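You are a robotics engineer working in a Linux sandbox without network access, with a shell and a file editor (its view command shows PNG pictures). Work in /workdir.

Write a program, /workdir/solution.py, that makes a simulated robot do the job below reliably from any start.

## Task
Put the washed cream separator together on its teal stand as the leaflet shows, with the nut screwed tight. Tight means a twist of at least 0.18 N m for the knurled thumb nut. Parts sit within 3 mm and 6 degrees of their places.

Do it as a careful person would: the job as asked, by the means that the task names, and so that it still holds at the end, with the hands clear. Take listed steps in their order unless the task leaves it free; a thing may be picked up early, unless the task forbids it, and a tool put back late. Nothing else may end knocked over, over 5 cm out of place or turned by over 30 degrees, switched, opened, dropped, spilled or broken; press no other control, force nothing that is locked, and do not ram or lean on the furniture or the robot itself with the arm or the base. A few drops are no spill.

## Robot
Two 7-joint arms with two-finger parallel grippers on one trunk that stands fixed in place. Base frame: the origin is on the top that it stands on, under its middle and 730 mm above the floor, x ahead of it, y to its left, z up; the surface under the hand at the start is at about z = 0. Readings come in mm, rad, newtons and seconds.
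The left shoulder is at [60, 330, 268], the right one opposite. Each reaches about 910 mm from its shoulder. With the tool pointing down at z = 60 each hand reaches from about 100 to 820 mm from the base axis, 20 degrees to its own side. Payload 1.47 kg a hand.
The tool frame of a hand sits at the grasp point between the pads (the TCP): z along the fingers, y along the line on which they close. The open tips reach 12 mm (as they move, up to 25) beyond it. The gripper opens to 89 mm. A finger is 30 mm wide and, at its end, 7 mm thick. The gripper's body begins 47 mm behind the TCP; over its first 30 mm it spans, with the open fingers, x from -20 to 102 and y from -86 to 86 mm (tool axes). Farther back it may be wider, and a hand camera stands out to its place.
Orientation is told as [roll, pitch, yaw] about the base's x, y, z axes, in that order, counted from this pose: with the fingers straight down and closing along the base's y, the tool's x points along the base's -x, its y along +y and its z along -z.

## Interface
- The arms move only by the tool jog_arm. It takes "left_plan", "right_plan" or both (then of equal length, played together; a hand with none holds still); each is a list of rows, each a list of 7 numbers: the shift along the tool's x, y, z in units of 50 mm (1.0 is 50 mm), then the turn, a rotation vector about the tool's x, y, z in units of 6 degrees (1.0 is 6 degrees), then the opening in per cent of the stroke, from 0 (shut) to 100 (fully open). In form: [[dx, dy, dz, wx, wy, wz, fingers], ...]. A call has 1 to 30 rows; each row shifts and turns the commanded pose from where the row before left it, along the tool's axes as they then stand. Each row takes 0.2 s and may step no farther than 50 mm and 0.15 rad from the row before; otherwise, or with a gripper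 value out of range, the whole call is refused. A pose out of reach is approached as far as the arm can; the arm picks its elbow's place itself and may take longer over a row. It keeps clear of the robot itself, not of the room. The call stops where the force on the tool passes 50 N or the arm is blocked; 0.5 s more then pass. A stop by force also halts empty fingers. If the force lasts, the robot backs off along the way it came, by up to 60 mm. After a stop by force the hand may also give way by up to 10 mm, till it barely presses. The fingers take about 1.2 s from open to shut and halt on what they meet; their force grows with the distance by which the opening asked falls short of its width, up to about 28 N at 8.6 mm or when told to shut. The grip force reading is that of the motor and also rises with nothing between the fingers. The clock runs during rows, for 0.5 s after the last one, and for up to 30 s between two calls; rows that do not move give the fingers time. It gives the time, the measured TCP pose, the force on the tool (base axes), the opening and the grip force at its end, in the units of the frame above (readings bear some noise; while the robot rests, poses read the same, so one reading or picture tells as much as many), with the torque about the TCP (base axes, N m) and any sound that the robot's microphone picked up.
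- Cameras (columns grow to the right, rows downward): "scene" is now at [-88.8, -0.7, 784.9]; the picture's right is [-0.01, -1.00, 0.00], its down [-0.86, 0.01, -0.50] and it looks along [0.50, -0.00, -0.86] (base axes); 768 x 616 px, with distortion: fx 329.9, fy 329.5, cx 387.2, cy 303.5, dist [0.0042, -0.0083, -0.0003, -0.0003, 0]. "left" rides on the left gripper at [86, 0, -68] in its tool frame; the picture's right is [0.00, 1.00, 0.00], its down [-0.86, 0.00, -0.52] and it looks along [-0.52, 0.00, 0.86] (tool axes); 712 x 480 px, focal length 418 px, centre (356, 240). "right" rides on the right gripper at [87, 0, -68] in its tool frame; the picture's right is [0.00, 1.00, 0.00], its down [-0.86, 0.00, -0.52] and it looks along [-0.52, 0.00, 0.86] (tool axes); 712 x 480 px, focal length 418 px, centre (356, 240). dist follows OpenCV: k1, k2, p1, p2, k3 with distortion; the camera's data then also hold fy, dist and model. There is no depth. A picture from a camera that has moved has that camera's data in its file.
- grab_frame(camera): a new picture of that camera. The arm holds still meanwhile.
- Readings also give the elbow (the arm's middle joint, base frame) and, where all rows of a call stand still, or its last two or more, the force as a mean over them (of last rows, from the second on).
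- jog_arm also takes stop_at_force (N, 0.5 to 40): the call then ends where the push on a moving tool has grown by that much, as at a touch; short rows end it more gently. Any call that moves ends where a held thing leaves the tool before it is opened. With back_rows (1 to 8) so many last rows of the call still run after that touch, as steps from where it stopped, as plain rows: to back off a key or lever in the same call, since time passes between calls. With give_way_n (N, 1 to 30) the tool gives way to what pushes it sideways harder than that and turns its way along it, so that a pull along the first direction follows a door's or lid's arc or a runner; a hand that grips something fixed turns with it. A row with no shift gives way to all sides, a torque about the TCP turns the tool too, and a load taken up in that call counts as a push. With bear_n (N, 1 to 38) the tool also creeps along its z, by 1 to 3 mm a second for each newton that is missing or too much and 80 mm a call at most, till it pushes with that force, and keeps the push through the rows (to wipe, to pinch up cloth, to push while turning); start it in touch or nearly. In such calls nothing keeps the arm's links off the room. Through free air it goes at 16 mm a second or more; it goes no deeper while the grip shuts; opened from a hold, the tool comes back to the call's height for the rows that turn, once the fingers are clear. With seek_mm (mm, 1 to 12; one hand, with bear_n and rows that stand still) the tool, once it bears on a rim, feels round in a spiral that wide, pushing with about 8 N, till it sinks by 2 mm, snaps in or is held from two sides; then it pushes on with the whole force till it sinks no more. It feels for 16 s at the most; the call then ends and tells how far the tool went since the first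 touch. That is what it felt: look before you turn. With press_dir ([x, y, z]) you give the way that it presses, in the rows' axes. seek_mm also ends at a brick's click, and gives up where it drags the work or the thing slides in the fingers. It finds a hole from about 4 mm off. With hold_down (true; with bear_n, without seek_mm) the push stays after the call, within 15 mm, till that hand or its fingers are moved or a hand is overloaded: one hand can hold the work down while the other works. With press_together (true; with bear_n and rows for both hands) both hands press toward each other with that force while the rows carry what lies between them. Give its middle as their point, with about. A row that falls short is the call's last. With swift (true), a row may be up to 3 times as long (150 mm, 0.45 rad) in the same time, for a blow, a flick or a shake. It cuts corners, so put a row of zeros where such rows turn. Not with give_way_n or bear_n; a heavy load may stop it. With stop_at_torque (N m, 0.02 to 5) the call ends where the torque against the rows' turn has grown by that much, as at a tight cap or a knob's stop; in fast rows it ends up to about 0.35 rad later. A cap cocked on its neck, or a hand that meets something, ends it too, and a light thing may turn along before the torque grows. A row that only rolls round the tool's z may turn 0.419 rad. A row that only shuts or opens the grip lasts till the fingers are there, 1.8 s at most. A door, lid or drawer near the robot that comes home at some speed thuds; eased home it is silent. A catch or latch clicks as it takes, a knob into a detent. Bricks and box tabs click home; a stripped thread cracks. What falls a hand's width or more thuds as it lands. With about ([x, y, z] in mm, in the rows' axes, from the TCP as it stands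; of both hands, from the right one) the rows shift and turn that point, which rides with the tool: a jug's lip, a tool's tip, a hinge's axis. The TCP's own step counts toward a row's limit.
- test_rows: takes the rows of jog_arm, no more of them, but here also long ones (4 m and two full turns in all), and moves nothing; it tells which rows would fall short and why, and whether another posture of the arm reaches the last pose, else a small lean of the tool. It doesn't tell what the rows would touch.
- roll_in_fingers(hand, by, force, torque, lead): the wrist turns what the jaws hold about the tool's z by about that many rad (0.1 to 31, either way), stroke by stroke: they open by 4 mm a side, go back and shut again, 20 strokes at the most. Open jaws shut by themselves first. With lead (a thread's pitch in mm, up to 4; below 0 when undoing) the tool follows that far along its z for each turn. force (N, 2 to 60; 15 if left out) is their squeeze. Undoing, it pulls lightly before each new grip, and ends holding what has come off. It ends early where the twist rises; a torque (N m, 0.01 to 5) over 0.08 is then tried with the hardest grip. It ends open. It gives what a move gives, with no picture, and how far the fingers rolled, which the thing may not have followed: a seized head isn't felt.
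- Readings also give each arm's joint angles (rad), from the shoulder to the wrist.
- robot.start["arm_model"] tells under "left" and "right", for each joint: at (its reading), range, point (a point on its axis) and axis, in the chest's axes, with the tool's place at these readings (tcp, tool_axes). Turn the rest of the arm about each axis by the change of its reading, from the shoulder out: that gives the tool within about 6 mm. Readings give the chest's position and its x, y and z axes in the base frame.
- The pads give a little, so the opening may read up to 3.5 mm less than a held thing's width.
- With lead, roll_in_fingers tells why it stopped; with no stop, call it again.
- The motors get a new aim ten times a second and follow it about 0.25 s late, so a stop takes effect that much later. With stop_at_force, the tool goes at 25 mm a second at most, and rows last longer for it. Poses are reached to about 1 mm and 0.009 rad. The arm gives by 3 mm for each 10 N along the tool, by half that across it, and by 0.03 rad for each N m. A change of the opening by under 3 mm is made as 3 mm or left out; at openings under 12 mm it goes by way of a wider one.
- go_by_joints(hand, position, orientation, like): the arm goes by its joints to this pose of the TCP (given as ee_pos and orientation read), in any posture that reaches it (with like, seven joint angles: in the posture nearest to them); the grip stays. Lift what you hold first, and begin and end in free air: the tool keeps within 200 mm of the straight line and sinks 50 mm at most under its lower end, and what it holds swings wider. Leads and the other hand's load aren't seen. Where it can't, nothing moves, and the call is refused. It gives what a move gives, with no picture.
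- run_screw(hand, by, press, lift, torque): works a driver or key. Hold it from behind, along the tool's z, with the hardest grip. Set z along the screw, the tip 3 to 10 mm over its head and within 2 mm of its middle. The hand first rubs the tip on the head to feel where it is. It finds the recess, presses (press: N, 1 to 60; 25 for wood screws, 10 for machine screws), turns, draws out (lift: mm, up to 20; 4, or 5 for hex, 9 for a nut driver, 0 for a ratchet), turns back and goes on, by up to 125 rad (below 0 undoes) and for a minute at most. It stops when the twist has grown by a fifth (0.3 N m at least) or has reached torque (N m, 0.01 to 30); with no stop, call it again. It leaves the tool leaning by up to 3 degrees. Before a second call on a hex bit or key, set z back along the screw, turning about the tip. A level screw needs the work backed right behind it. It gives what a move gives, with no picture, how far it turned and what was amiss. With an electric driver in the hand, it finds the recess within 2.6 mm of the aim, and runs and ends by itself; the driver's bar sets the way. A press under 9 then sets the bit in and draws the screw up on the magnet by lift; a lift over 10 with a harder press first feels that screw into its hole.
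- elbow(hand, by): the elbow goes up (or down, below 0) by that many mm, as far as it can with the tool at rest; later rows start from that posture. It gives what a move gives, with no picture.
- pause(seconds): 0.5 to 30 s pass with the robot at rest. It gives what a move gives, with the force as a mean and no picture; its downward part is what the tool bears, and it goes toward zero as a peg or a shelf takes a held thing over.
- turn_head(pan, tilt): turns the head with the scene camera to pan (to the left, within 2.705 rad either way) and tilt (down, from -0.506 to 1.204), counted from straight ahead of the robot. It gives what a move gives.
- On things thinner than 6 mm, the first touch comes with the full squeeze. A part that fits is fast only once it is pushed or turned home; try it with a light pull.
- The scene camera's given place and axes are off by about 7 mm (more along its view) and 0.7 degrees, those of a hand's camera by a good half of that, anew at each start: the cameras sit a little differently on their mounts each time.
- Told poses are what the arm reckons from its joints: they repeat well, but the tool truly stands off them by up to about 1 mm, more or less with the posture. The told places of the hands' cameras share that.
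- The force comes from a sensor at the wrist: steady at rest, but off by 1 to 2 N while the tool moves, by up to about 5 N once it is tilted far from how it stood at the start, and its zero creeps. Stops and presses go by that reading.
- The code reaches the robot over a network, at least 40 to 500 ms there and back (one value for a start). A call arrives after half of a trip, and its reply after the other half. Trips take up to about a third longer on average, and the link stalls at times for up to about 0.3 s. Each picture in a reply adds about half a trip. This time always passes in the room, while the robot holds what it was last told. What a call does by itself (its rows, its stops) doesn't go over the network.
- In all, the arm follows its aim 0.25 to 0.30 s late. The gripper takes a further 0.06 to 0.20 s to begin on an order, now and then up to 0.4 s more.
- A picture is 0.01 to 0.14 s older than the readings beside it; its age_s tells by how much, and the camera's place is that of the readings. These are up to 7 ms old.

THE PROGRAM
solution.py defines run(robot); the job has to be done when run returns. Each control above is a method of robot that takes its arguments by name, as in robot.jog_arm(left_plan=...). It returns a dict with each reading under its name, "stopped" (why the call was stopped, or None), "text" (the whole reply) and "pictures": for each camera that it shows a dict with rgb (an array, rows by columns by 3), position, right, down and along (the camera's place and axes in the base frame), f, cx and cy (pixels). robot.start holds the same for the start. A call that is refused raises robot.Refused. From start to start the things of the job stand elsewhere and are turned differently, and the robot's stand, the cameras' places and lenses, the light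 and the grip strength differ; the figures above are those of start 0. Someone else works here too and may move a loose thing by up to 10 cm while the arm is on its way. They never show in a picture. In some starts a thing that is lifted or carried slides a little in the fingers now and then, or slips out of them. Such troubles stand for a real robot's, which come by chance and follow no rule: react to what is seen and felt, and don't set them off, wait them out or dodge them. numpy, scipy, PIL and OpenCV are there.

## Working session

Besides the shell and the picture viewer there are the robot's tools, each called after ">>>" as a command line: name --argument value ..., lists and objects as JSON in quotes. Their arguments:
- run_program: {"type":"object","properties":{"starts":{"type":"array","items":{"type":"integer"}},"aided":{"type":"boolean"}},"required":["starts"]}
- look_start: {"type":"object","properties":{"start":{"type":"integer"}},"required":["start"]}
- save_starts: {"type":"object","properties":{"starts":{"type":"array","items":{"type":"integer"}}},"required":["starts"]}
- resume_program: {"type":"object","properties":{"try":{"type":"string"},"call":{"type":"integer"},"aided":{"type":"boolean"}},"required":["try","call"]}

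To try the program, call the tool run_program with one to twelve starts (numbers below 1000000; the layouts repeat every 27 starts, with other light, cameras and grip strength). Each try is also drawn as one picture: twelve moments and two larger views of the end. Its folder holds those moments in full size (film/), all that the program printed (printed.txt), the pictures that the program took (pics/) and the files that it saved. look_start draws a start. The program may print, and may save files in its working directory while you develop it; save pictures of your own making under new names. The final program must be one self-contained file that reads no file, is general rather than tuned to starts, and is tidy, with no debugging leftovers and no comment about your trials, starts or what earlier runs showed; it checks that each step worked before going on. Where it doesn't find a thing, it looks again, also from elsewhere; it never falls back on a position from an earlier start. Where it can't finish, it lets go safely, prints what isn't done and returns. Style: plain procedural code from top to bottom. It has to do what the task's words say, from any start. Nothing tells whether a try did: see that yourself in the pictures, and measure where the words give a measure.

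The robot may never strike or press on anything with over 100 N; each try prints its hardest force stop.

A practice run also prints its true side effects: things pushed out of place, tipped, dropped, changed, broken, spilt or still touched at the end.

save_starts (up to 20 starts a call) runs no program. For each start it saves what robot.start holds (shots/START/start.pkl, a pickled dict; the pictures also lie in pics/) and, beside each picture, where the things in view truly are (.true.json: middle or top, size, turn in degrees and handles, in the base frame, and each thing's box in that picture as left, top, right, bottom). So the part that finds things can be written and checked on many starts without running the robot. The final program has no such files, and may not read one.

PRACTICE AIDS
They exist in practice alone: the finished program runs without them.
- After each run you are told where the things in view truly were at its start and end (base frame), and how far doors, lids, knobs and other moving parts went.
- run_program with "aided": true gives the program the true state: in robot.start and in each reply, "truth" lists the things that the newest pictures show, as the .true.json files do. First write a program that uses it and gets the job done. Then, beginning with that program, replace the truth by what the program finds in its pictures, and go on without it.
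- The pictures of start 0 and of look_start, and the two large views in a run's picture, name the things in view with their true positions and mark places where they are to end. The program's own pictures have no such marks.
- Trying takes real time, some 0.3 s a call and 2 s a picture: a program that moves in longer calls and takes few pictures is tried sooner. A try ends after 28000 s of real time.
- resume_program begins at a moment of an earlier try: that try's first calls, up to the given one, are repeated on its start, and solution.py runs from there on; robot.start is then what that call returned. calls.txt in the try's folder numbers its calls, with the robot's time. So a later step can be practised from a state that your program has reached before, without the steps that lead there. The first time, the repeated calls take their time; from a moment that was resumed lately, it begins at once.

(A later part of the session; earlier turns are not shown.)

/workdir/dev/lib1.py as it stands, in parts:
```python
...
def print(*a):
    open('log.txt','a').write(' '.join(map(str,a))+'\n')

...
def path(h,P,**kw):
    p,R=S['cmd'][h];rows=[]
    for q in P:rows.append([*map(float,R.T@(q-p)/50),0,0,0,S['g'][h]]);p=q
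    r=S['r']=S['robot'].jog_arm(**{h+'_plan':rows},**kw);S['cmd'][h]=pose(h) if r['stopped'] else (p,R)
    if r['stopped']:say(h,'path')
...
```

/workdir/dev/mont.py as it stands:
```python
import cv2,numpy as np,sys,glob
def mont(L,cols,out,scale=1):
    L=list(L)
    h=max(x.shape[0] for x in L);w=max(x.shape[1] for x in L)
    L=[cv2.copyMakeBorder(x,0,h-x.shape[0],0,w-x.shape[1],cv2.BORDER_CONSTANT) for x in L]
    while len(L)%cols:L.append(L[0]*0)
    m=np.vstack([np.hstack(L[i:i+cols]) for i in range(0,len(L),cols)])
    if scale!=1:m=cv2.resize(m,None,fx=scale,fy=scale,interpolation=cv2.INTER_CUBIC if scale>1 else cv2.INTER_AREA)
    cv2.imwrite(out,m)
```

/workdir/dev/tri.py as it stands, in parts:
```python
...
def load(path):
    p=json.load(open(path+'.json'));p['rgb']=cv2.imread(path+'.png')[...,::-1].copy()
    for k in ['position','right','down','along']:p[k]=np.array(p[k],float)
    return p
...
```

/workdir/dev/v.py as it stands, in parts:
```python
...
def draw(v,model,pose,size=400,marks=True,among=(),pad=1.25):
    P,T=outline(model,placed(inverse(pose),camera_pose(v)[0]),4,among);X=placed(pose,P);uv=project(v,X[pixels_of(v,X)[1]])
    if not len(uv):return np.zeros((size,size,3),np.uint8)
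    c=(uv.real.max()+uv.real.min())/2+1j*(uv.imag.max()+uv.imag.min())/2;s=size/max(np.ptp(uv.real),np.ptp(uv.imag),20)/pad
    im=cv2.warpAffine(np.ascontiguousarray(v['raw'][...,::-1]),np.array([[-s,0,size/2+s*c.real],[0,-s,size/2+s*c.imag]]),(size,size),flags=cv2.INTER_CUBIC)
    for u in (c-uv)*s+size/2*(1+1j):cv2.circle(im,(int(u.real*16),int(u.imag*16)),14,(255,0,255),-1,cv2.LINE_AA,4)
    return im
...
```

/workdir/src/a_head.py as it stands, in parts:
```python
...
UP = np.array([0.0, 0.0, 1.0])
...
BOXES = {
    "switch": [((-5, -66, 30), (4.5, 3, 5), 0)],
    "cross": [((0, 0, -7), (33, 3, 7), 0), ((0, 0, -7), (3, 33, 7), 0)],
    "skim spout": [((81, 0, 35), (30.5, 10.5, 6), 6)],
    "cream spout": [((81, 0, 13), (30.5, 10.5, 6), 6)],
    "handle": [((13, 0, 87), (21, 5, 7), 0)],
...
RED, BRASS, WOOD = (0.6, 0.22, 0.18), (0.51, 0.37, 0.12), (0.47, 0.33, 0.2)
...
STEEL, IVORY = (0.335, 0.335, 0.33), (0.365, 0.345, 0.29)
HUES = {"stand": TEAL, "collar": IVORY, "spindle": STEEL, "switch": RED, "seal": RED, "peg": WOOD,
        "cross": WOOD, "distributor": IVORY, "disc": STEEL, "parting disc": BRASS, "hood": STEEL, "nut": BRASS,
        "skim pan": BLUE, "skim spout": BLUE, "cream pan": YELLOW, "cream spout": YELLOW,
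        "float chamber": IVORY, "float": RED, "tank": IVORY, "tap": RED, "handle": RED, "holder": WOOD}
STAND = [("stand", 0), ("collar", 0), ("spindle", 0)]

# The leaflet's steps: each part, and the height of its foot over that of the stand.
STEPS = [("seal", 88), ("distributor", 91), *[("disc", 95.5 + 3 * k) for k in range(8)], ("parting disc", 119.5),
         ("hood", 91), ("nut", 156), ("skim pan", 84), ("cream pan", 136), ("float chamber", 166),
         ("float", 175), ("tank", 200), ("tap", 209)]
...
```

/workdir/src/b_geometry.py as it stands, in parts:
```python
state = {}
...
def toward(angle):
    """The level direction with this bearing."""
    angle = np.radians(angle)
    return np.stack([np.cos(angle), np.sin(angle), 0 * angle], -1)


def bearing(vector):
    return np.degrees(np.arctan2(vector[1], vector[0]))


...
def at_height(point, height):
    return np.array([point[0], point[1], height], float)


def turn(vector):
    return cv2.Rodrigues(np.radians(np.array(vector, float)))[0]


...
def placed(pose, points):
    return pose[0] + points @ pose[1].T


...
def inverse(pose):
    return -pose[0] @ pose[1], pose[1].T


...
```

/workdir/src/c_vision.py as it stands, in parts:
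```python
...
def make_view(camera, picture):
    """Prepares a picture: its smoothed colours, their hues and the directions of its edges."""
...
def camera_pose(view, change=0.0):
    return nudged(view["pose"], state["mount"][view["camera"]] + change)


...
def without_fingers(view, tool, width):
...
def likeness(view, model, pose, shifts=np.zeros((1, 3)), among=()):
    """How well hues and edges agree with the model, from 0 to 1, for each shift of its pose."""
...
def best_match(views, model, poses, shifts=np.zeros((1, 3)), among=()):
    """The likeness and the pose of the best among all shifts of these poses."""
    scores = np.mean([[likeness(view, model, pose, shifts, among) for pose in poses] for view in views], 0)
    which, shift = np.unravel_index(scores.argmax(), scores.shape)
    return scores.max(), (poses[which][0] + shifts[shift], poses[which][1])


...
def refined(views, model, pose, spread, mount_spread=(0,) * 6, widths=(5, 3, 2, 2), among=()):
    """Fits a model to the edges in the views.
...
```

```bash
cd /workdir; cat src/e_find.py src/f_steps.py src/z_dev.py
```

```text
# ---------------------------------------------------------------- the stand

def stack_top():
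    return BOARD + walls_of(state["stack"])[:, 1::2].max()


def over_stand(hand, rise, yaw=None):
    """A tool pose so far over the top of what is on the stand."""
    spot = at_height(state["stand"][0], stack_top() + rise)
    return spot, pointing_down(easy_yaw(hand, spot) if yaw is None else yaw)


def spot_stand():
    """Finds the stand roughly with the scene camera, turning the head if need be."""
    for pan in (0.0, 0.4, -0.4):
        command("turn_head", pan=pan, tilt=1.0)
        found = sightings([look("scene")], state["stack"], BOARD, (450, 0), 480, step=4)
        if found and found[0][0] > 0.3:
            state["stand"] = found[0][1]
            return
    raise RuntimeError("the stand was not found")


def calibrate(hand):
    """Looks at the stand from all round, to learn where it is and how the camera sits on the hand."""
    views, places = [], []
    for twist, rise in ((0, 150), (-135, 60), (-45, 90), (45, 60), (135, 90), (90, 170), (-90, 170)):
        yaw = easy_yaw(hand, state["stand"][0]) + twist
        travel(hand, over_stand(hand, rise, yaw), stack_top() + 55)
        view = watch_stand(hand)
        if places and apart(state["stand"][0], places[-1]) > 25:
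            return calibrate(hand)
        views.append(view)
        places.append(state["stand"][0])
    rows, sides = [], []
    for view, place in zip(views, places):
        eye, axes = camera_pose(view)
        ray = unit(place + 90 * UP - eye)
        across = np.eye(3) - np.outer(ray, ray)
        rows.append(np.c_[across[:, :2], -across @ axes[:, :2]])
        sides.append(across[:, :2] @ place[:2])
    solved = np.linalg.lstsq(np.vstack(rows), np.concatenate(sides), rcond=None)[0]
    state["mount"][hand][:2] += solved[2:]
    state["stand"] = refined(views, state["stack"], (at_height(solved, BOARD), state["stand"][1]),
                             (3, 3, 0, 0, 0, 0), (3, 3, 3, 0.4, 0.4, 0.4), widths=(8, 6, 4, 3, 2, 2))


def update_stand(view, reach):
    """Brings the stand's place up to date from a view. Tells whether it was seen within reach of the old one."""
    step = 1 if reach < 20 else 2
    score, pose = best_match([view], state["stack"], [state["stand"]], grid(step, reach, reach, 0))
    pose = refined([view], state["stack"], pose, (2, 2, 0, 0, 0, 0))
    if max(score, likeness(view, state["stack"], pose)[0]) < 0.33:
        return False
    state["stand"] = pose
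    return True


def watch_stand(hand):
    """Takes a picture that shows the stand, looking for it anew if it is no longer there."""
    for _ in range(3):
        view = look(hand)
        if update_stand(view, 44):
            return view
        park(hand)
        spot_stand()
        travel(hand, over_stand(hand, 130), stack_top() + 130)
    raise RuntimeError("the stand was lost from sight")


def read_switch(hand):
    """Learns how the stand is turned, from its switch."""
    poses = [(state["stand"][0], turn(angle * UP)) for angle in range(0, 360, 2)]
    for twist in (90, 0, 160, -90, -160):
        spot, axes = over_stand(hand, 60, easy_yaw(hand, state["stand"][0]) + twist)
        travel(hand, (spot + 90 * axes[:, 0], axes), stack_top() + 55)
        view = look(hand)
        facing = [pose for pose in poses if placed(inverse(pose), camera_pose(view)[0])[1] < -110]
        score, pose = best_match([view], [("switch", 0)], facing)
        if score > 0.2:
            state["stand"] = refined([view], [("switch", 0)], pose, (0, 0, 0, 0, 0, 3))
            return
    raise RuntimeError("the stand's switch was not found")


# ---------------------------------------------------------------- finding parts

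def model_of(name):
    return [(name, 0)] + ([(POINTERS[name][0], 0)] if name in POINTERS else [])


def landmark(name):
    """The round model by which a waiting part is spotted."""
    return [("holder", 0)] if name == "tap" else [(name, 0)]


def with_bearing(views, name, pose):
    """The pose of a spotted part with its spout or handle the right way. The tap leans in its holder."""
    if name not in POINTERS:
        return pose
    poses = [(pose[0], turn(angle * UP)) for angle in range(0, 360, 2)]
    if name == "tap":
        poses = [nudged(upright, (-0.6, 0, 0.4, 0, 5, 0)) for upright in poses]
    return best_match(views, model_of(name)[1:], poses, grid(1.5, 1.5, 1.5, 0))[1]


def identify(views, middle, reach, step):
    """The parts that wait around a middle, as (name, pose). Where several would fit, the most alike is taken."""
    waiting, found, parts = [name for name, _ in state["steps"]], [], []
    for name in set(waiting):
        model = landmark(name)
        for rest in {PARTS[name]["rest"], BOARD}:
            for _, pose in sightings(views, model, rest, middle, reach, step)[:waiting.count(name) + 3]:
                showing = [view for view in views if pixels_of(view, placed(pose, rims(model)))[1].mean() > 0.6]
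                if showing and apart(pose[0], state["stand"][0]) > 60 + radius_of(model):
                    fits = [refined([view], model, pose, (1, 1, 0, 0, 0, 0), widths=(3, 2)) for view in showing]
                    scores = [likeness(view, model, fit)[0] for view, fit in zip(showing, fits)]
                    found.append((np.mean(sorted(scores)[-2:]), name, fits[np.argmax(scores)]))
    state["scores"] = []
    for score, name, pose in sorted(found, key=lambda entry: -entry[0]):
        alone = all(apart(pose[0], place[0]) > radius_of(landmark(name)) + radius_of(landmark(other)) - 8
                    for other, place in parts)
        if score > 0.4 and alone and name in waiting:
            waiting.remove(name)
            parts.append((name, with_bearing(views, name, pose)))
            state["scores"].append(score)
    return parts


def lookout(hand, direction):
    """Takes a picture straight down on the board beside the stand."""
    target = state["stand"][0] + 290 * toward(direction)
    outward = bearing(target - shoulder(hand))
    spot = shoulder(hand) + np.clip(apart(target, shoulder(hand)), 280, 660) * toward(outward)
    travel(hand, (at_height(spot, 340), leaning(outward, -24) @ pointing_down(outward + 180)), stack_top() + 55)
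    set_fingers(hand, 89)
    return look(hand)


def close_look(hand, name, guess):
    """Measures a part from just over it. Gives None if it is not there."""
    travel(hand, backed(choose_grip(hand, name, guess), 110 if hand == "left" else 75), stack_top() + 45)
    view = look(hand)
    for found, pose in identify([view], guess[0], 0, 1.2):
        if found == name:
            spread = (1, 1, 0, 2, 2, 4) if name == "tap" else (1, 1, 0, 0, 0, 3 * (name in POINTERS))
            return refined([view], model_of(name), pose, spread)
    return None


def locate(hand, name):
    """The pose of the next such part, with the hand over it."""
    for directions in ((), *LOOKOUTS[hand]):
        if directions:
            state["seen"] = identify([lookout(hand, way) for way in directions], state["stand"][0], 600, 2.5)
        while name in (names := [other for other, _ in state["seen"]]):
            pose = close_look(hand, name, state["seen"].pop(names.index(name))[1])
            if pose:
                return pose
    raise RuntimeError(f"the {name} was not found")


# ---------------------------------------------------------------- choosing a grip

def posts(model, pose):
    """Upright cylinders that enclose a model, each as the middle of its top and its radius."""
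    found = []
    for shape, foot in model:
        if shape in PROFILES:
            radius, height = np.max(PROFILES[shape], 0)
            found.append((placed(pose, (foot + height) * UP), radius))
        for middle, halves, _ in BOXES.get(shape, []):
            found += [(placed(pose, middle + np.array([share * halves[0], 0, foot + halves[2] + 3])), halves[1] + 4)
                      for share in (-0.8, 0, 0.8)]
    return found


def clearance(points):
    """The least gap between these points and the stand or the waiting parts."""
    around = posts(state["stack"], state["stand"])
    around += [post for name, pose in state["seen"] for post in posts(model_of(name), pose)]
    return min(np.maximum(apart(points.T, top) - radius, points[:, 2] - top[2]).min() for top, radius in around)


def hand_points(width):
    """Points on the underside of the hand, in the tool's frame."""
    tip, pad = finger_reach(width), width / 2
    return np.array([*product((-15, 0, 15), (-pad - 12, pad + 12), (tip, tip - 20)),
                     *product((-15, 15), (-pad - 36, pad + 36), (tip - 40,)),
                     *product(np.linspace(-20, 102, 9), np.linspace(-86, 86, 12), (-47,))])


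def grip_pose(hand, name, pose, side, flipped):
    """The tool pose that grips a part with the fingers closing along a bearing, in the part's own axes."""
    part = PARTS[name]
    contact = placed(pose, part["out"] * toward(0 if name == "tap" else side) + part["high"] * UP)
    axes = pose[1] @ leaning(side, 3 * (name == "tank")) @ pointing_down(side + (-90 if flipped else 90))
    if not part["out"]:
        stretch = np.clip((apart(contact, shoulder(hand)) - 660) / 4.4, 0, 36)
        axes = axes @ turn((0, stretch, 0))
    return backed((contact, axes), finger_reach(part["width"]) - 7)


def seat_pose(name, height):
    stand = state["stand"]
    return stand[0] + height * UP, stand[1] @ turn(POINTERS[name][1] * UP) if name in POINTERS else np.eye(3)


def choose_grip(hand, name, pose):
    """The grip that is clear of the neighbours and easy for the arm, both here and on the stand."""
    def merit(tool):
        on_stand = chained(seat_pose(name, 0), chained(inverse(pose), tool))
        twist, later, reach = abs(wrist_twist(hand, tool)), abs(wrist_twist(hand, on_stand)), apart(tool[0], shoulder(hand))
        room = min(clearance(placed(tool, hand_points(PARTS[name]["wide"]))), 12)
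        strain = max(twist, later, 155) - 155 + max(225 - reach, 0) + twist * (0.3 if reach > 680 else 0.01)
        return room - strain - 0.005 * later

    sides = (90,) if name == "tap" else range(90, 271, 15) if name in POINTERS else range(0, 360, 10)
    flips = (False,) if name == "seal" or not PARTS[name]["out"] else (False, True)
    return max((grip_pose(hand, name, pose, side, flipped) for side in sides for flipped in flips), key=merit)


# ---------------------------------------------------------------- picking and placing

def holds(hand, name):
    return abs(opening(hand) - PARTS[name]["width"]) < 4


def pick(hand, name, pose):
    """Takes a part up. Gives its pose in the tool's frame, or None if it is not in the fingers."""
    grip = choose_grip(hand, name, pose)
    state["fingers"][hand] = PARTS[name]["wide"] / 0.889
    if abs(wrist_twist(hand, grip) - wrist_twist(hand, state["aim"][hand])) > 40:
        travel(hand, backed(grip, 75), stack_top() + 45)
    glide(hand, backed(grip, 60), step=10)
    if name == "seal":
        feel(hand, backed(grip, 4))
        feel(hand, backed(grip, -4), step=1, force=2)
        glide(hand, raised(state["aim"][hand], -0.7))
    elif not feel(hand, grip):
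        glide(hand, backed(state["aim"][hand], 1.5))
    if np.linalg.norm(tool_pose(hand)[0] - grip[0]) < 4:
        set_fingers(hand, 0)
    hold = chained(inverse(tool_pose(hand)), pose)
    hold[0][1] = chained(inverse(grip), pose)[0][1]
    spot, axes = state["aim"][hand]
    glide(hand, (spot + 32 * pose[1][:, 2], axes), step=6)
    return hold if holds(hand, name) else None


def measure_hold(view, hand, name, hold):
    """The pose of the held part in the tool's frame; it may have slid or swung between the pads."""
    tool, model = tool_pose(hand), model_of(name)
    pads = (finger_reach(opening(hand)) - 7) * UP
    swings = [(pads - turn((0, angle, 0)) @ pads, turn((0, angle, 0))) for angle in range(-21, 22, 3)]
    slid = best_match([view], model, [chained(tool, chained(swing, hold)) for swing in swings],
                      grid(0.8, 8, 0, 8) @ tool[1].T)[1]
    spread = (0.5, 0.5, 0.1, 0.3, 0.3, 1.0 * (name in POINTERS))
    poses = [refined([view], model, pose, spread, widths=(6, 4, 3, 2)) for pose in (chained(tool, hold), slid)]
    scores = [likeness(view, model, pose)[0] for pose in poses]
    return chained(inverse(tool), poses[int(scores[1] > scores[0] + 0.08)])


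def bring_over(hand, name, height, hold):
    """Carries a part to just over its place and lines it up. Gives the tool pose that would seat it."""
    rise = (36 if name == "tap" else stack_top() - BOARD - height + 10)
    seated = chained(seat_pose(name, height), inverse(hold))
    travel(hand, raised(seated, rise), stack_top() + 25 + seated[0][2] - BOARD - height)
    view = look(hand)
    hold = measure_hold(view, hand, name, hold)
    before = state["stand"]
    update_stand(covered(view, placed(chained(tool_pose(hand), hold), 1.05 * rims([(name, 0)]))), 8)
    if hand == "left" and apart(before[0], state["stand"][0]) < 2:
        state["stand"] = before
    seated = chained(seat_pose(name, height), inverse(hold))
    glide(hand, raised(seated, rise - 4))
    return seated


def let_go(hand, name):
    set_fingers(hand, PARTS[name]["width"] + (5 if name == "float" else 9))
    glide(hand, raised(state["aim"][hand], 25), step=8)


def put_on(hand, name, height, hold):
    seated = bring_over(hand, name, height, hold)
    drop = max(109 - height, 4) if name == "disc" else -2
    if not feel(hand, raised(seated, drop), step=3):
        if tool_pose(hand)[0][2] - seated[0][2] > max(drop, 0) + 4:
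            glide(hand, *[state["aim"][hand]] * 3, bear_n=4, seek_mm=3)
            state["aim"][hand] = tool_pose(hand)
            feel(hand, (at_height(tool_pose(hand)[0], seated[0][2] + drop), seated[1]), step=3)
    let_go(hand, name)


def is_seated(hand, name, height):
    """Looks whether a part sits in its place on the stand."""
    yaw = bearing(-state["aim"][hand][1][:, 0])
    top = max(stack_top(), BOARD + height + walls_of([(name, 0)])[:, 1::2].max())
    travel(hand, over_stand(hand, top - stack_top() + 60, yaw), top + 50)
    set_fingers(hand, 89)
    view, model = look(hand), model_of(name)
    below = [(shape, foot - height) for shape, foot in state["stack"]]
    seat = seat_pose(name, height)
    score, pose = best_match([view], model, [raised(seat, 3)], grid(1, 2, 2, 6), among=below)
    pose = refined([view], model, pose, (0.5, 0.5, 1, 2, 2, 2 * (name in POINTERS)), among=below)
    state["check"] = score, pose[0] - seat[0], tilt_of(pose)
    return score > 0.3 and np.linalg.norm(pose[0] - seat[0]) < 3 and tilt_of(pose) < 5


# ---------------------------------------------------------------- the seal, the nut and the tap

def unpeg_seal(hand, pose):
    """Lifts the seal off its peg with a touch of both fingers and lays it on the board beside it."""
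    view = look(hand)
    crosses = [(pose[0], turn(angle * UP)) for angle in range(0, 90, 2)]
    cross = best_match([view], [("cross", 0)], crosses, among=[("peg", 0), ("seal", 0)])[1]
    ring = 30 * toward(np.arange(0, 360, 20)) + at_height(pose[0], BOARD)
    yaw = max(bearing(cross[1][:, 0]) + np.arange(45, 360, 90),
              key=lambda way: min(clearance(ring + 65 * toward(way)), 5)
              - 0.05 * apart(pose[0] + 65 * toward(way), shoulder(hand)))
    axes = pointing_down(yaw if abs(wrapped(yaw - easy_yaw(hand, pose[0]))) < 130 else yaw + 180)
    way = [(at_height(pose[0] + out * toward(yaw), level), axes)
           for out, level in ((0, 35), (0, 47), (32, 50), (65, 48), (65, 35))]
    state["fingers"][hand] = 68 / 0.889
    travel(hand, raised(way[0], 60), 130)
    feel(hand, way[0])
    set_fingers(hand, 57.7)
    glide(hand, *way[1:])
    set_fingers(hand, 68)
    glide(hand, raised(way[-1], 75))
    view = look(hand)
    score, flat = best_match([view], [("seal", 0)], [(at_height(way[-1][0], BOARD), np.eye(3))], grid(1, 25, 25, 0))
    return refined([view], [("seal", 0)], flat, (2, 2, 0, 0, 0, 0)) if score > 0.5 else None


def put_seal_on(hand, name, height, hold):
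    """Threads the seal over the spindle aslant, so that the held side lands first, beside the step."""
    side = easy_yaw(hand, state["stand"][0]) - 80
    axes = leaning(side, 28) @ pointing_down(side + 90)
    held = seat_pose(name, height + 1)[0] + 27.8 * toward(side)
    seated = held - axes @ (hold[0][0], -2.4, 24), axes
    travel(hand, raised(seated, 105), stack_top() + 70)
    look(hand)
    feel(hand, raised(seated, 10), force=2)
    feel(hand, raised(seated, -3), step=1.5, force=2)
    glide(hand, raised(state["aim"][hand], 1.5))
    set_fingers(hand, 15)
    glide(hand, backed(state["aim"][hand], 30), step=6)


def screw_nut_on(hand, name, height, hold):
    """Starts the nut on its thread in one grip, then runs it down and tightens it."""
    yaw = easy_yaw(hand, state["stand"][0]) + 155
    seated = chained(seat_pose(name, height), inverse(hold))
    hold = nudged(hold, (0, 0, 0, 0, 0, bearing(-seated[1][:, 0]) - yaw))
    seated = bring_over(hand, name, height, hold)
    feel(hand, raised(seated, 7), step=1.5)
    for _ in range(2):
        command("jog_arm", **{hand + "_plan": [[0, 0, 0, 0, 0, 1.25, 0]] * 21}, bear_n=5)
    state["aim"][hand] = tool_pose(hand)
    if feel(hand, raised(tool_pose(hand), 5), step=1, force=2.5):
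        raise RuntimeError("the nut did not take the thread")
    for _ in range(8):
        reply = command("roll_in_fingers", hand=hand, by=12, force=30, torque=0.25, lead=2)
        if "torque asked" in reply["text"]:
            break
    state["aim"][hand] = tool_pose(hand)
    let_go(hand, name)


# ---------------------------------------------------------------- the job

def fit_part(name, height):
    hand = PARTS[name]["hand"]
    place = {"seal": put_seal_on, "nut": screw_nut_on}.get(name, put_on)
    for _ in range(3):
        pose = locate(hand, name)
        if name == "seal":
            pose = unpeg_seal(hand, pose)
        hold = pose and pick(hand, name, pose)
        if hold:
            place(hand, name, height, hold)
            is_seated(hand, name, height)
            return
    if name != "seal":
        raise RuntimeError(f"the {name} could not be put on")


def assemble():
    while state["steps"]:
        name, height = state["steps"][0]
        hand = PARTS[name]["hand"]
        if not state["mount"][hand].any():
            park("left")
            park("right")
            if hand == "right":
                spot_stand()
            calibrate(hand)
            if hand == "left":
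                read_switch(hand)
        fit_part(name, height)
        state["stack"].append(state["steps"].pop(0))


def run(robot):
    state.update(robot=robot, readings=dict(robot.start), arms=robot.start["arm_model"], seen=[],
                 stack=list(STAND), steps=list(STEPS), fingers={"left": 100, "right": 100},
                 mount={camera: np.zeros(6) for camera in ("left", "right", "scene")})
    state["aim"] = {hand: tool_pose(hand) for hand in ("left", "right")}
    try:
        assemble()
    except (RuntimeError, robot.Refused) as trouble:
        print(f"Stopped: {trouble}. Not put on: {', '.join(name for name, _ in state['steps'])}.")
    for hand in ("left", "right"):
        park(hand)


# ================= DEV ONLY
import pickle as _pk, time as _tm, traceback as _tb, base64 as _b64
_NAMES={'seal':'seal','distributor':'distrib','disc':'cone disc','parting disc':'parting','hood':'hood','nut':'nut','skim pan':'skim','cream pan':'cream pan','float chamber':'chamber','float':'milk float','tank':'milk tank','tap':'stopper'}
_D={'t0':_tm.time(),'n':0,'pics':[],'lv':0}
def _f(x):
    if isinstance(x,tuple) and len(x)==2 and isinstance(x[1],np.ndarray) and x[1].shape==(3,3):
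        t=tilt_of(x);return f"<{x[0][0]:.1f} {x[0][1]:.1f} {x[0][2]:.1f} t{min(t,180-t):.1f} y{bearing(x[1][:,0]*(1 if t<90 else -1)):.1f}>"
    if isinstance(x,dict):return 'V'
    if isinstance(x,np.ndarray):return str(x.round(2).tolist()) if x.size<8 else 'A'
    if isinstance(x,(list,tuple)):return '['+' '.join(_f(y) for y in x[:9])+']'
    if isinstance(x,(float,np.floating)):return f'{x:.2f}'
    return str(x)
def _log(k,*a):open('log.txt','a').write(f"{k} {_D['n']} "+' '.join(_f(x) for x in a)+'\n')
_command=command
def command(name,**kw):
    _D['n']+=1
    try:r=_command(name,**kw)
    except state['robot'].Refused as e:_log('!','REFUSED',name,str(e)[:150],kw.get('position'));raise
    ex=[l[:260] for l in r['text'].split('\n') if l and not l.startswith(('left_','right_','chest','head','clock','left joints','right joints','stops so'))]
    ex=[e.replace('the force on the tool changed by as much as was asked','TOUCH').split('; the commanded')[0] for e in ex]
    h=kw.get('hand') or kw.get('camera') or ('left' if 'left_plan' in kw else 'right')
    if name=='grab_frame':
        T=r.get('truth',[]);nm=state['steps'][0][0] if state['steps'] else 'tap'
        _D['pics'].append(dict(n=_D['n'],cam=h,w=opening(h) if h!='scene' else 0,tool=tool_pose(h) if h!='scene' else None,truth=T,stack=list(state['stack']),name=nm,stand=state.get('stand'),mount={k:v.copy() for k,v in state['mount'].items()},by=[f.name for f in _tb.extract_stack() if f.name!='g'][-3]))
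        _pk.dump(_D['pics'],open('pics.pkl','wb'))
        if h!='scene' and T:
            t=sorted([t for t in T if _NAMES[nm] in t['name']],key=lambda t:np.linalg.norm(tool_pose(h)[0]-t['centre']))[:1]+[t for t in T if 'stand' in t['name']]
            _log('=',*[f"{x['name'].split()[-1]} {[int(c) for c in x['centre']]} z{[int(c) for c in x['foot_top_z']]} t{x.get('tilt')} y{x['yaw']:.0f}" for x in t])
    elif name!='turn_head':
        odd=[e for e in ex if 'TOUCH' not in e and name!='roll_in_fingers']
        _log('!' if odd else 't' if ex else 'm',name[:4],tool_pose(h),'w',opening(h),r[h+'_grasp_force'],'F',np.array(r[h+'_ft_force']),*[k for k in kw if k in('bear_n','seek_mm')],*ex)
    return r
def _wrap(n,k,show):
    fn=globals().get(n)
    if fn is None:return
    def g(*a,**kw):
        if n=='fit_part':
            _log('#',*a,'clock',state['readings']['clock'],'wall',round(_tm.time()-_D['t0']),'cpu',round(_tm.process_time()));_pk.dump({k:v for k,v in state.items() if k not in('robot','readings')},open(f"state_{_D['n']}.pkl",'wb'))
        r=fn(*a,**kw);_log(k,n,*show(a,r));return r
    globals()[n]=g
_wrap('calibrate','*',lambda a,r:(state['mount'][a[0]],state['stand']))
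for _n in('read_switch','spot_stand'):_wrap(_n,'*',lambda a,r:(state['stand'],))
_wrap('update_stand','s',lambda a,r:(r,state['stand'],likeness(a[0],state['stack'],state['stand'])[0]))
_wrap('identify','v',lambda a,r:[f'{n[:5]}:{s:.2f}@{p[0][0]:.0f},{p[0][1]:.0f},{p[0][2]:.0f}' for (n,p),s in zip(r,state['scores'])])
for _n in('close_look','pick','unpeg_seal','bring_over'):_wrap(_n,'*',lambda a,r:(r,))
_wrap('measure_hold','*',lambda a,r:(r,r and likeness(a[0],model_of(a[2]),chained(tool_pose(a[1]),r))[0]))
_wrap('is_seated','*',lambda a,r:(r,state.get('check')))
_wrap('fit_part','d',lambda a,r:())
_run=run
def run(robot):
    if 'arm_model' in robot.start and not _RESUME:_run(robot)
    else:
        state.update(_pk.loads(_b64.b64decode(_RESUME[1])));state.update(robot=robot,readings=dict(robot.start));_D['n']=_RESUME[0]
        state['aim']={h:tool_pose(h) for h in('left','right')}
        if _RESUME[2]:state['steps']=state['steps'][:_RESUME[2]]
        try:assemble()
        except RuntimeError as e:print(e)
    _log('#','END','left',len(state['steps']),'clock',state['readings']['clock'],'wall',round(_tm.time()-_D['t0']),'cpu',round(_tm.process_time()))
_RESUME=None
```

```bash
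cd /workdir; cat dev/v.py; cat dev/build.sh; cat dev/sum.py; ls runs | tail -20; ls shots | head -40; nproc
```

```text
import numpy as np,cv2,json,glob,pickle,os,sys
sys.path.insert(0,'/workdir/dev')
from mont import mont
MARKS={};HUES={}
for f in sorted(glob.glob('/workdir/src/[a-y]_*.py')):exec(compile(open(f).read(),f,'exec'))
c=pickle.load(open('/workdir/dev/cal005.pkl','rb'))
state['mount']={'scene':np.zeros(6),'left':np.r_[c[:3],np.degrees(c[3:6]/100)],'right':np.r_[c[8:11],np.degrees(c[11:14]/100)]}
st0=pickle.load(open('/workdir/shots/0/start.pkl','rb'))
def cam_in_tool(st,h):
    p=st['pictures'][h];T=(np.array(st[h+'_ee_pos']),Rotation.from_euler('xyz',st[h+'_orientation']).as_matrix()@FINGERS_DOWN)
    return chained(inverse(T),(np.array(p['position']),Rotation.from_matrix([p['right'],p['down'],p['along']]).as_matrix().T))
def loadv(path,w=88.8,st=st0):
    path=path.replace('.png','');p=json.load(open(path+'.json'));p['rgb']=cv2.imread(path+'.png')[...,::-1]
    h=path.split('_')[-1];v=make_view('scene',p);v['camera']=h;v['raw']=p['rgb'];v['path']=path
    if h!='scene':v['tool']=chained(v['pose'],inverse(cam_in_tool(st,h)));v=without_fingers(v,v["tool"],w)
    return v
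def draw(v,model,pose,size=400,marks=True,among=(),pad=1.25):
    P,T=outline(model,placed(inverse(pose),camera_pose(v)[0]),4,among);X=placed(pose,P);uv=project(v,X[pixels_of(v,X)[1]])
    if not len(uv):return np.zeros((size,size,3),np.uint8)
    c=(uv.real.max()+uv.real.min())/2+1j*(uv.imag.max()+uv.imag.min())/2;s=size/max(np.ptp(uv.real),np.ptp(uv.imag),20)/pad
    im=cv2.warpAffine(np.ascontiguousarray(v['raw'][...,::-1]),np.array([[-s,0,size/2+s*c.real],[0,-s,size/2+s*c.imag]]),(size,size),flags=cv2.INTER_CUBIC)
    for u in (c-uv)*s+size/2*(1+1j):cv2.circle(im,(int(u.real*16),int(u.imag*16)),14,(255,0,255),-1,cv2.LINE_AA,4)
    return im
def P3(x,y,z,yaw=0):return np.array([x,y,z],float),turn(yaw*UP)
def ortho(v,pose,o,u,w,ru,rw,s=5):
    a=np.arange(ru[0],ru[1],1/s);b=np.arange(rw[1],rw[0],-1/s)
    X=placed(pose,np.array(o)+a[None,:,None]*np.array(u)+b[:,None,None]*np.array(w));uv=project(v,X)
    im=cv2.remap(np.ascontiguousarray(v['raw'][...,::-1]),np.float32(uv.real),np.float32(uv.imag),cv2.INTER_CUBIC)
    for x in range(int(np.ceil(ru[0]/10))*10,ru[1],10):cv2.line(im,(int((x-ru[0])*s),0),(int((x-ru[0])*s),8),(255,0,255));cv2.putText(im,str(x),(int((x-ru[0])*s)-8,20),0,.4,(255,0,255))
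    for y in range(int(np.ceil(rw[0]/10))*10,rw[1],10):cv2.line(im,(0,int((rw[1]-y)*s)),(8,int((rw[1]-y)*s)),(255,0,255));cv2.putText(im,str(y),(10,int((rw[1]-y)*s)+4),0,.4,(255,0,255))
    return im
def fitprofile(model,items,spread=(3,3,0,0,0,0),widths=(5,4,3,2,2,2),prior=2,among=(),kinds=None):
    # items: list of [views,pose]
    kinds=kinds or [k for k,_ in model];P0={k:np.array(PROFILES[k],float) for k in kinds}
    for w in widths:
        A=[];b=[];seg=[];n=0
        for k in kinds:
            pr=np.array(PROFILES[k],float)+[0,dict(model)[k]];seg+=[(n+i,pr[i],pr[i+1]) for i in range(len(pr)-1)];n+=len(pr)
        for it in items:
            it[1]=refined(it[0],model,it[1],spread,widths=(w,),among=among)
            for v in it[0]:
                p=refined([v],model,it[1],(.1,.1,0,0,0,0),widths=(w,),among=among) if w<3 else it[1]
                X,N,U=paired_edges(v,model,p,w,0,among)
                if not len(X):continue
                q=np.c_[np.hypot(X[:,0],X[:,1]),X[:,2]];f=lambda X:((project(v,placed(p,X))-U)*N.conj()).real
                r=f(X);dr=(f(X+.01*unit(X*[1,1,0]))-r)*100;dh=(f(X+.01*UP)-r)*100
                T=np.array([np.clip((q-a)@(c-a)/((c-a)@(c-a)),0,1) for _,a,c in seg]);D=np.array([np.linalg.norm(a+t[:,None]*(c-a)-q,axis=1) for (_,a,c),t in zip(seg,T)])
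                j=D.argmin(0);e=np.arange(len(j));t=T[j,e];i0=np.array([s[0] for s in seg])[j];J=np.zeros((len(j),n,2))
                for i,ww in((i0,1-t),(i0+1,t)):J[e,i,0]=dr*ww;J[e,i,1]=dh*ww
                ok=D.min(0)<.05;A.append(J.reshape(len(j),-1)[ok]);b.append(r[ok])
        A=np.vstack(A);b=np.concatenate(b);x=np.concatenate([(np.array(PROFILES[k])-P0[k]).ravel() for k in kinds]);d=0*x
        for _ in range(15):
            W=1/(1+((b+A@d)*5/w)**2);d=-np.linalg.solve(A.T@(A*W[:,None])+prior*np.eye(len(x)),A.T@(W*b)+prior*x)
        d=d.reshape(-1,2);n=0
        for k in kinds:PROFILES[k]=np.maximum(np.array(PROFILES[k])+d[n:n+len(P0[k])],[0,-9]);n+=len(P0[k])
    u=abs(A).reshape(len(A),-1,2).sum(2)>0;n=0
    for k in kinds:
        print(k,' '.join(f'({r:.1f},{h:.1f}|{W[u[:,n+i]].mean() if u[:,n+i].any() else 0:.1f})' for i,(r,h) in enumerate(PROFILES[k])));n+=len(P0[k])
#!/bin/bash
# build.sh [dev|final] ; build.sh resume RUN CALL [nsteps] ; extra python via $X
cd /workdir; cat src/[a-y]_*.py > solution.py
[ "$1" = final ] && exit
cat src/z_dev.py >> solution.py
[ "$1" = resume ] && echo "_RESUME=($3,'$(base64 -w0 runs/$2/state_$3.pkl)',${4:-0})" >> solution.py
echo "$X" >> solution.py
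python -c "import ast;ast.parse(open('/workdir/solution.py').read())"
# compact per-step summary of the newest runs: sum.py n [filter]
import sys,glob,os,re
a=sys.argv[1] if len(sys.argv)>1 else '1'
D=sorted(glob.glob('/workdir/runs/*'))[-int(a):] if a.isdigit() and a[0]!='0' and int(a)<30 else sorted(sum([glob.glob(f'/workdir/runs/{x}*') for x in a.split(',')],[]))
flt=sys.argv[2] if len(sys.argv)>2 else ''
for d in D:
    out=[''];print('>>',os.path.basename(d))
    for l in open(d+'/log.txt'):
        k,n,r=l.rstrip().split(' ',2)
        if k=='#':out.append(f"{n} {r.split(' clock')[0] if 'END' not in r else r}:")
        elif k=='!':out[-1]+=f' !{n}['+re.sub(r' w .*?\]','',r)[:110]+']'
        elif k=='t':out[-1]+=' t'+r.split()[3]
        elif k=='=':tr=r.split(' stand')[0]
        elif k=='v':out[-1]+=' v'+(r.split(':')[1][:4] if r.count(':')==1 else str(r.count(':')))
        elif k=='s' and 'False' in r:out[-1]+=' !nostand'
        elif k=='*':
            w=r.split()
            if w[0]=='measure_hold':out[-1]+=' h'+' '.join(w[1:5]+w[6:])
            elif w[0]=='is_seated':out[-1]+=(' OK ' if w[1]=='True' else ' !BAD ')+' '.join(w[2:])+' T'+tr.split(' ',1)[-1].replace(', ',',') if 'tr' in dir() else (' OK ' if w[1]=='True' else ' !BAD ')+' '.join(w[2:])
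            elif 'None' in r:out[-1]+=f' !{w[0]}'
            elif w[0] in('calibrate','read_switch'):out[-1]+=' '+r
        elif k=='x':out[-1]+=' '+r
    for o in out:
        if o and re.search(flt,o):print(' ',o[:int(os.environ.get('W',420))])
021_start0
022_start0
023_start0
024_start0
025_start0
026_start0
027_start0
028_start0
029_start0
030_start0
031_start0
032_start0
033_start0
034_start0
035_start1
035_start15
035_start2
035_start20
035_start26
035_start9
0
1
10
11
12
13
14
15
16
17
18
19
2
20
21
22
23
24
25
26
3
4
5
6
7
8
9
2
```

View /workdir/start0/pics/000_scene.png

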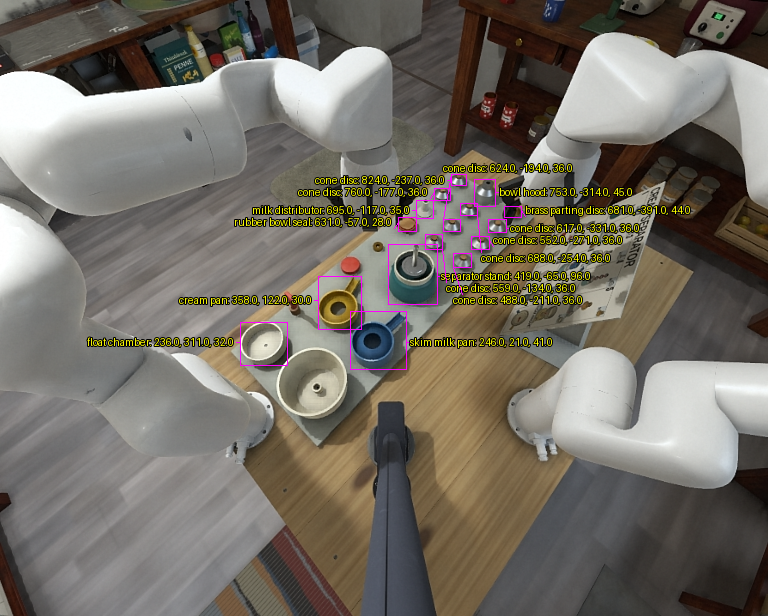

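```bash
cd /workdir; cat >> dev/v.py <<'E'
def runviews(run,by=None,cam=None,name=None):
    d='/workdir/runs/'+run;P=pickle.load(open(d+'/pics.pkl','rb'));F=sorted(f for f in glob.glob(d+'/pics/*.png') if not os.path.basename(f).startswith('000_'))
    s=int(run.split('start')[1]);sp=f'/workdir/shots/{s}/start.pkl'
    out=[]
    for p,f in zip(P,F[-len(P):]):
        if (by and p['by'] not in by) or (cam and p['cam']!=cam) or (name and p['name'] not in name):continue
        q=json.load(open(f.replace('.png','.json')));q['rgb']=cv2.imread(f)[...,::-1]
        v=make_view(p['cam'],q);v['raw']=q['rgb'];v['path']=f;v['info']=p;state['mount']=p['mount']
        if p['cam']!='scene':v['tool']=p['tool'];v=without_fingers(v,p['tool'],p['w'])
        out.append(v)
    return out
def use(v):
    p=v['info'];state.update(mount={k:m.copy() for k,m in p['mount'].items()},stand=p['stand'],stack=p['stack'],steps=STEPS[len(p['stack'])-3:],seen=[])
def tru(v,key):return [t for t in v['info']['truth'] if key in t['name']]
E
cat > dev/t1.py <<'E'
exec(open('/workdir/dev/v.py').read())
ims=[]
for run in ['034_start0']+['035_start%d'%s for s in (1,2,9,15,20,26)]:
    V=runviews(run,by=['read_switch'])
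    for v in V:
        use(v);t=tru(v,'stand')
        poses=[(state["stand"][0], turn(angle * UP)) for angle in range(0, 360, 2)]
        facing = [pose for pose in poses if placed(inverse(pose), camera_pose(v)[0])[1] < -110]
        s,p=best_match([v],[('switch',0)],facing)
        print(run,os.path.basename(v['path']),round(s,2),round(bearing(p[1][:,0])),t and t[0]['yaw'])
    v=V[0];use(v);pose=(state['stand'][0],turn(tru(v,'stand')[0]['yaw']*UP))
    ims.append(draw(v,[('switch',0)],pose,300,pad=4))
ims.append(cv2.resize(V[0]['raw'][...,::-1],(300,300)))
cv2.imwrite('dev/o.png',np.vstack([np.hstack(ims[:4]),np.hstack(ims[4:8])]))
E
python dev/t1.py
```

```text
034_start0 376_left.png 0.2 136 137.0
035_start1 120_left.png 0.28 136 135.0
035_start2 121_left.png 0.32 132 132.0
035_start9 124_left.png 0.36 136 136.0
035_start15 118_left.png 0.36 136 136.0
035_start20 123_left.png 0.14 136 137.0
035_start20 125_left.png 0.0 0 137.0
035_start20 127_left.png 0.0 152 137.0
035_start20 130_left.png 0.0 0 137.0
035_start20 132_left.png 0.0 -168 137.0
035_start26 122_left.png 0.19 132 134.0
035_start26 125_left.png 0.0 0 134.0
035_start26 127_left.png 0.0 154 134.0
035_start26 129_left.png 0.0 0 134.0
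035_start26 132_left.png 0.0 -166 134.0
```

View /workdir/dev/o.png

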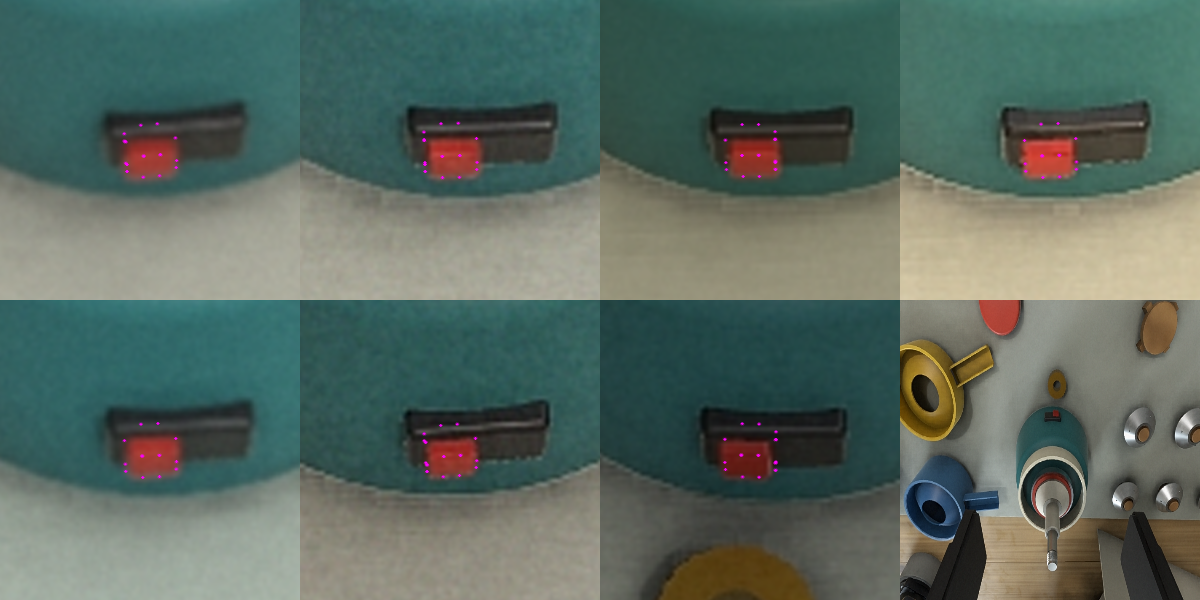

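```bash
cd /workdir; cat >> dev/v.py <<'E'
def fitboxes(kinds,score,steps=(1,.5,.25),fixed=()):
    best=score()
    for st in steps:
        for _ in range(6):
            ch=False
            for k in kinds:
                for i in range(len(BOXES[k])):
                    for ax in range(3):
                        for side in(-1,1):
                            if (k,ax,side) in fixed:continue
                            for d in(-st,st):
                                old=BOXES[k][i];m,h=np.array(old[0],float),np.array(old[1],float);m[ax]+=d/2;h[ax]+=side*d/2
                                if h[ax]<.3:continue
                                BOXES[k][i]=(m,h,old[2]);s=score()
                                if s>best+1e-4:best=s;ch=True;break
                                BOXES[k][i]=old
            if not ch:break
    print(round(best,3),{k:[(np.round(m,1).tolist(),np.round(h,1).tolist(),p) for m,h,p in BOXES[k]] for k in kinds})
E
cat > dev/t1.py <<'E'
exec(open('/workdir/dev/v.py').read())
ims=[];I=[]
BOXES['housing']=[((0,-65,30),(12,2,7),0)];BOXES['switch']=[((-5,-68,30),(4.5,1.2,5),0)];HUES['housing']=(.35,.335,.315)
M=[('housing',0),('switch',0)]
for run in ['034_start0']+['035_start%d'%s for s in (1,2,9,15,20,26)]:
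    V=runviews(run,by=['read_switch','watch_stand'],cam='left');last=[v for v in V if v['info']['by']=='read_switch'][0]
    for v in V:
        v['info']['mount']=last['info']['mount'];v['info']['stand']=last['info']['stand'];use(v)
        pose=(state['stand'][0],turn(tru(last,'stand')[0]['yaw']*UP))
        e=placed(inverse(pose), camera_pose(v)[0])
        if e[1]<-75:I.append((v,pose));print(run,e.round())
def score():
    s=[]
    for v,p in I:use(v);s.append(likeness(v,M,p)[0])
    return np.mean(s)
fitboxes(['housing','switch'],score)
for v,p in I[:8]:use(v);ims.append(draw(v,M,p,300,pad=2));print(likeness(v,M,p))
cv2.imwrite('dev/o.png',np.vstack([np.hstack(ims[:4]),np.hstack(ims[4:8])]))
E
time python dev/t1.py
```

```text
034_start0 [ -6. -85. 406.]
034_start0 [ -18. -177.  297.]
035_start1 [ -1. -85. 397.]
035_start1 [ -10. -171.  287.]
035_start2 [ -3. -85. 408.]
035_start2 [  -0. -179.  297.]
035_start9 [ -2. -88. 400.]
035_start9 [  -7. -175.  290.]
035_start15 [ -4. -88. 400.]
035_start15 [  -8. -175.  290.]
035_start20 [ -7. -83. 408.]
035_start20 [ -18. -173.  298.]
035_start20 [157. -76. 299.]
035_start26 [ -1. -88. 401.]
035_start26 [   2. -178.  291.]
0.655 {'housing': [([0.1, -64.0, 29.1], [12.4, 0.8, 6.6], 0)], 'switch': [([-4.6, -67.8, 32.5], [4.1, 0.4, 5.0], 0)]}
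[0.68178096]
[0.62437724]
[0.70990198]
[0.66408317]
[0.78517637]
[0.66079616]
[0.72333384]
[0.67222198]
real	0m12.577s
user	0m12.321s
sys	0m0.404s
```

View /workdir/dev/o.png

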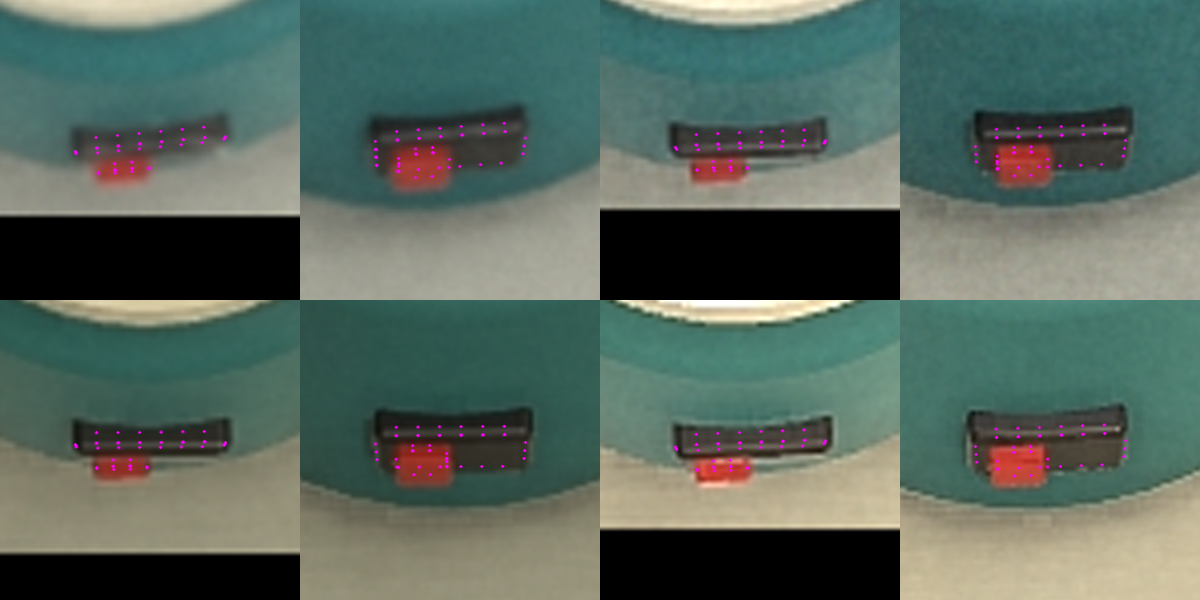

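```bash
cd /workdir; python - <<'E'
import re
p='src/a_head.py';s=open(p).read()
s=s.replace('''    "switch": [((-5, -66, 30), (4.5, 3, 5), 0)],''','''    "switch": [((0, -63.3, 30), (12.3, 2.2, 7), 0)],
    "rocker": [((-4.6, -68.2, 31), (4.2, 1.5, 4.5), 0)],''')
s=s.replace('"switch": RED,','"switch": STEEL, "rocker": RED,')
s=s.replace('''("spindle", 0)]
''','''("spindle", 0)]
SWITCH = [("switch", 0), ("rocker", 0)]
''')
open(p,'w').write(s)
p='src/e_find.py';s=open(p).read()
s=s.replace('[("switch", 0)]','SWITCH').replace('''        if score > 0.2:
            state["stand"] = refined([view], SWITCH''','''        if score > 0.3:
            state["stand"] = refined([view], SWITCH''')
open(p,'w').write(s)
E
cat > dev/t1.py <<'E'
exec(open('/workdir/dev/v.py').read())
ims=[]
for run in ['034_start0']+['035_start%d'%s for s in (1,2,9,15,20,26)]:
    V=runviews(run,by=['read_switch'])
    for v in V:
        use(v);t=tru(v,'stand')
        poses=[(state["stand"][0], turn(angle * UP)) for angle in range(0, 360, 2)]
        facing = [pose for pose in poses if placed(inverse(pose), camera_pose(v)[0])[1] < -110]
        s,p=best_match([v],SWITCH,facing);p=refined([v],SWITCH,p,(0,0,0,0,0,3))
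        print(run,round(s,2),round(bearing(p[1][:,0]),1),t and t[0]['yaw'],end=' | ')
    print()
    for v in runviews(run,by=['lookout'],cam='left'):
        use(v)
        for t in tru(v,'stopper'):
            print(t['centre'],t['yaw'],t.get('tilt'),t['foot_top_z'],t.get('size'))
            ims.append(draw(v,[('holder',0),('tap',0),('handle',0)],(at_height(np.array(t['centre'])-20*toward(t['yaw']),12),turn(t['yaw']*UP)),240,pad=1.5))
ims+=[ims[0]*0]*15
cv2.imwrite('dev/o.png',np.vstack([np.hstack(ims[i:i+5]) for i in (0,5,10)]))
E
python dev/t1.py
```

```text
034_start0 0.42 136.6 137.0 | 
035_start1 0.49 135.2 135.0 | 
035_start2 0.57 132.6 132.0 | 
035_start9 0.61 135.5 136.0 | 
035_start15 0.46 136.3 136.0 | 
035_start20 0.4 136.9 137.0 | 035_start20 0.0 0.0 137.0 | 035_start20 0.0 151.9 137.0 | 035_start20 0.0 3.0 137.0 | 035_start20 0.0 -167.7 137.0 | 
035_start26 0.47 133.3 134.0 | 035_start26 0.0 -1.7 134.0 | 035_start26 0.0 153.2 134.0 | 035_start26 0.0 2.0 134.0 | 035_start26 0.0 -168.8 134.0 | Traceback (most recent call last):
  File "/workdir/dev/t1.py", line 17, in <module>
    ims+=[ims[0]*0]*15
          ~~~^^^
IndexError: list index out of range
```

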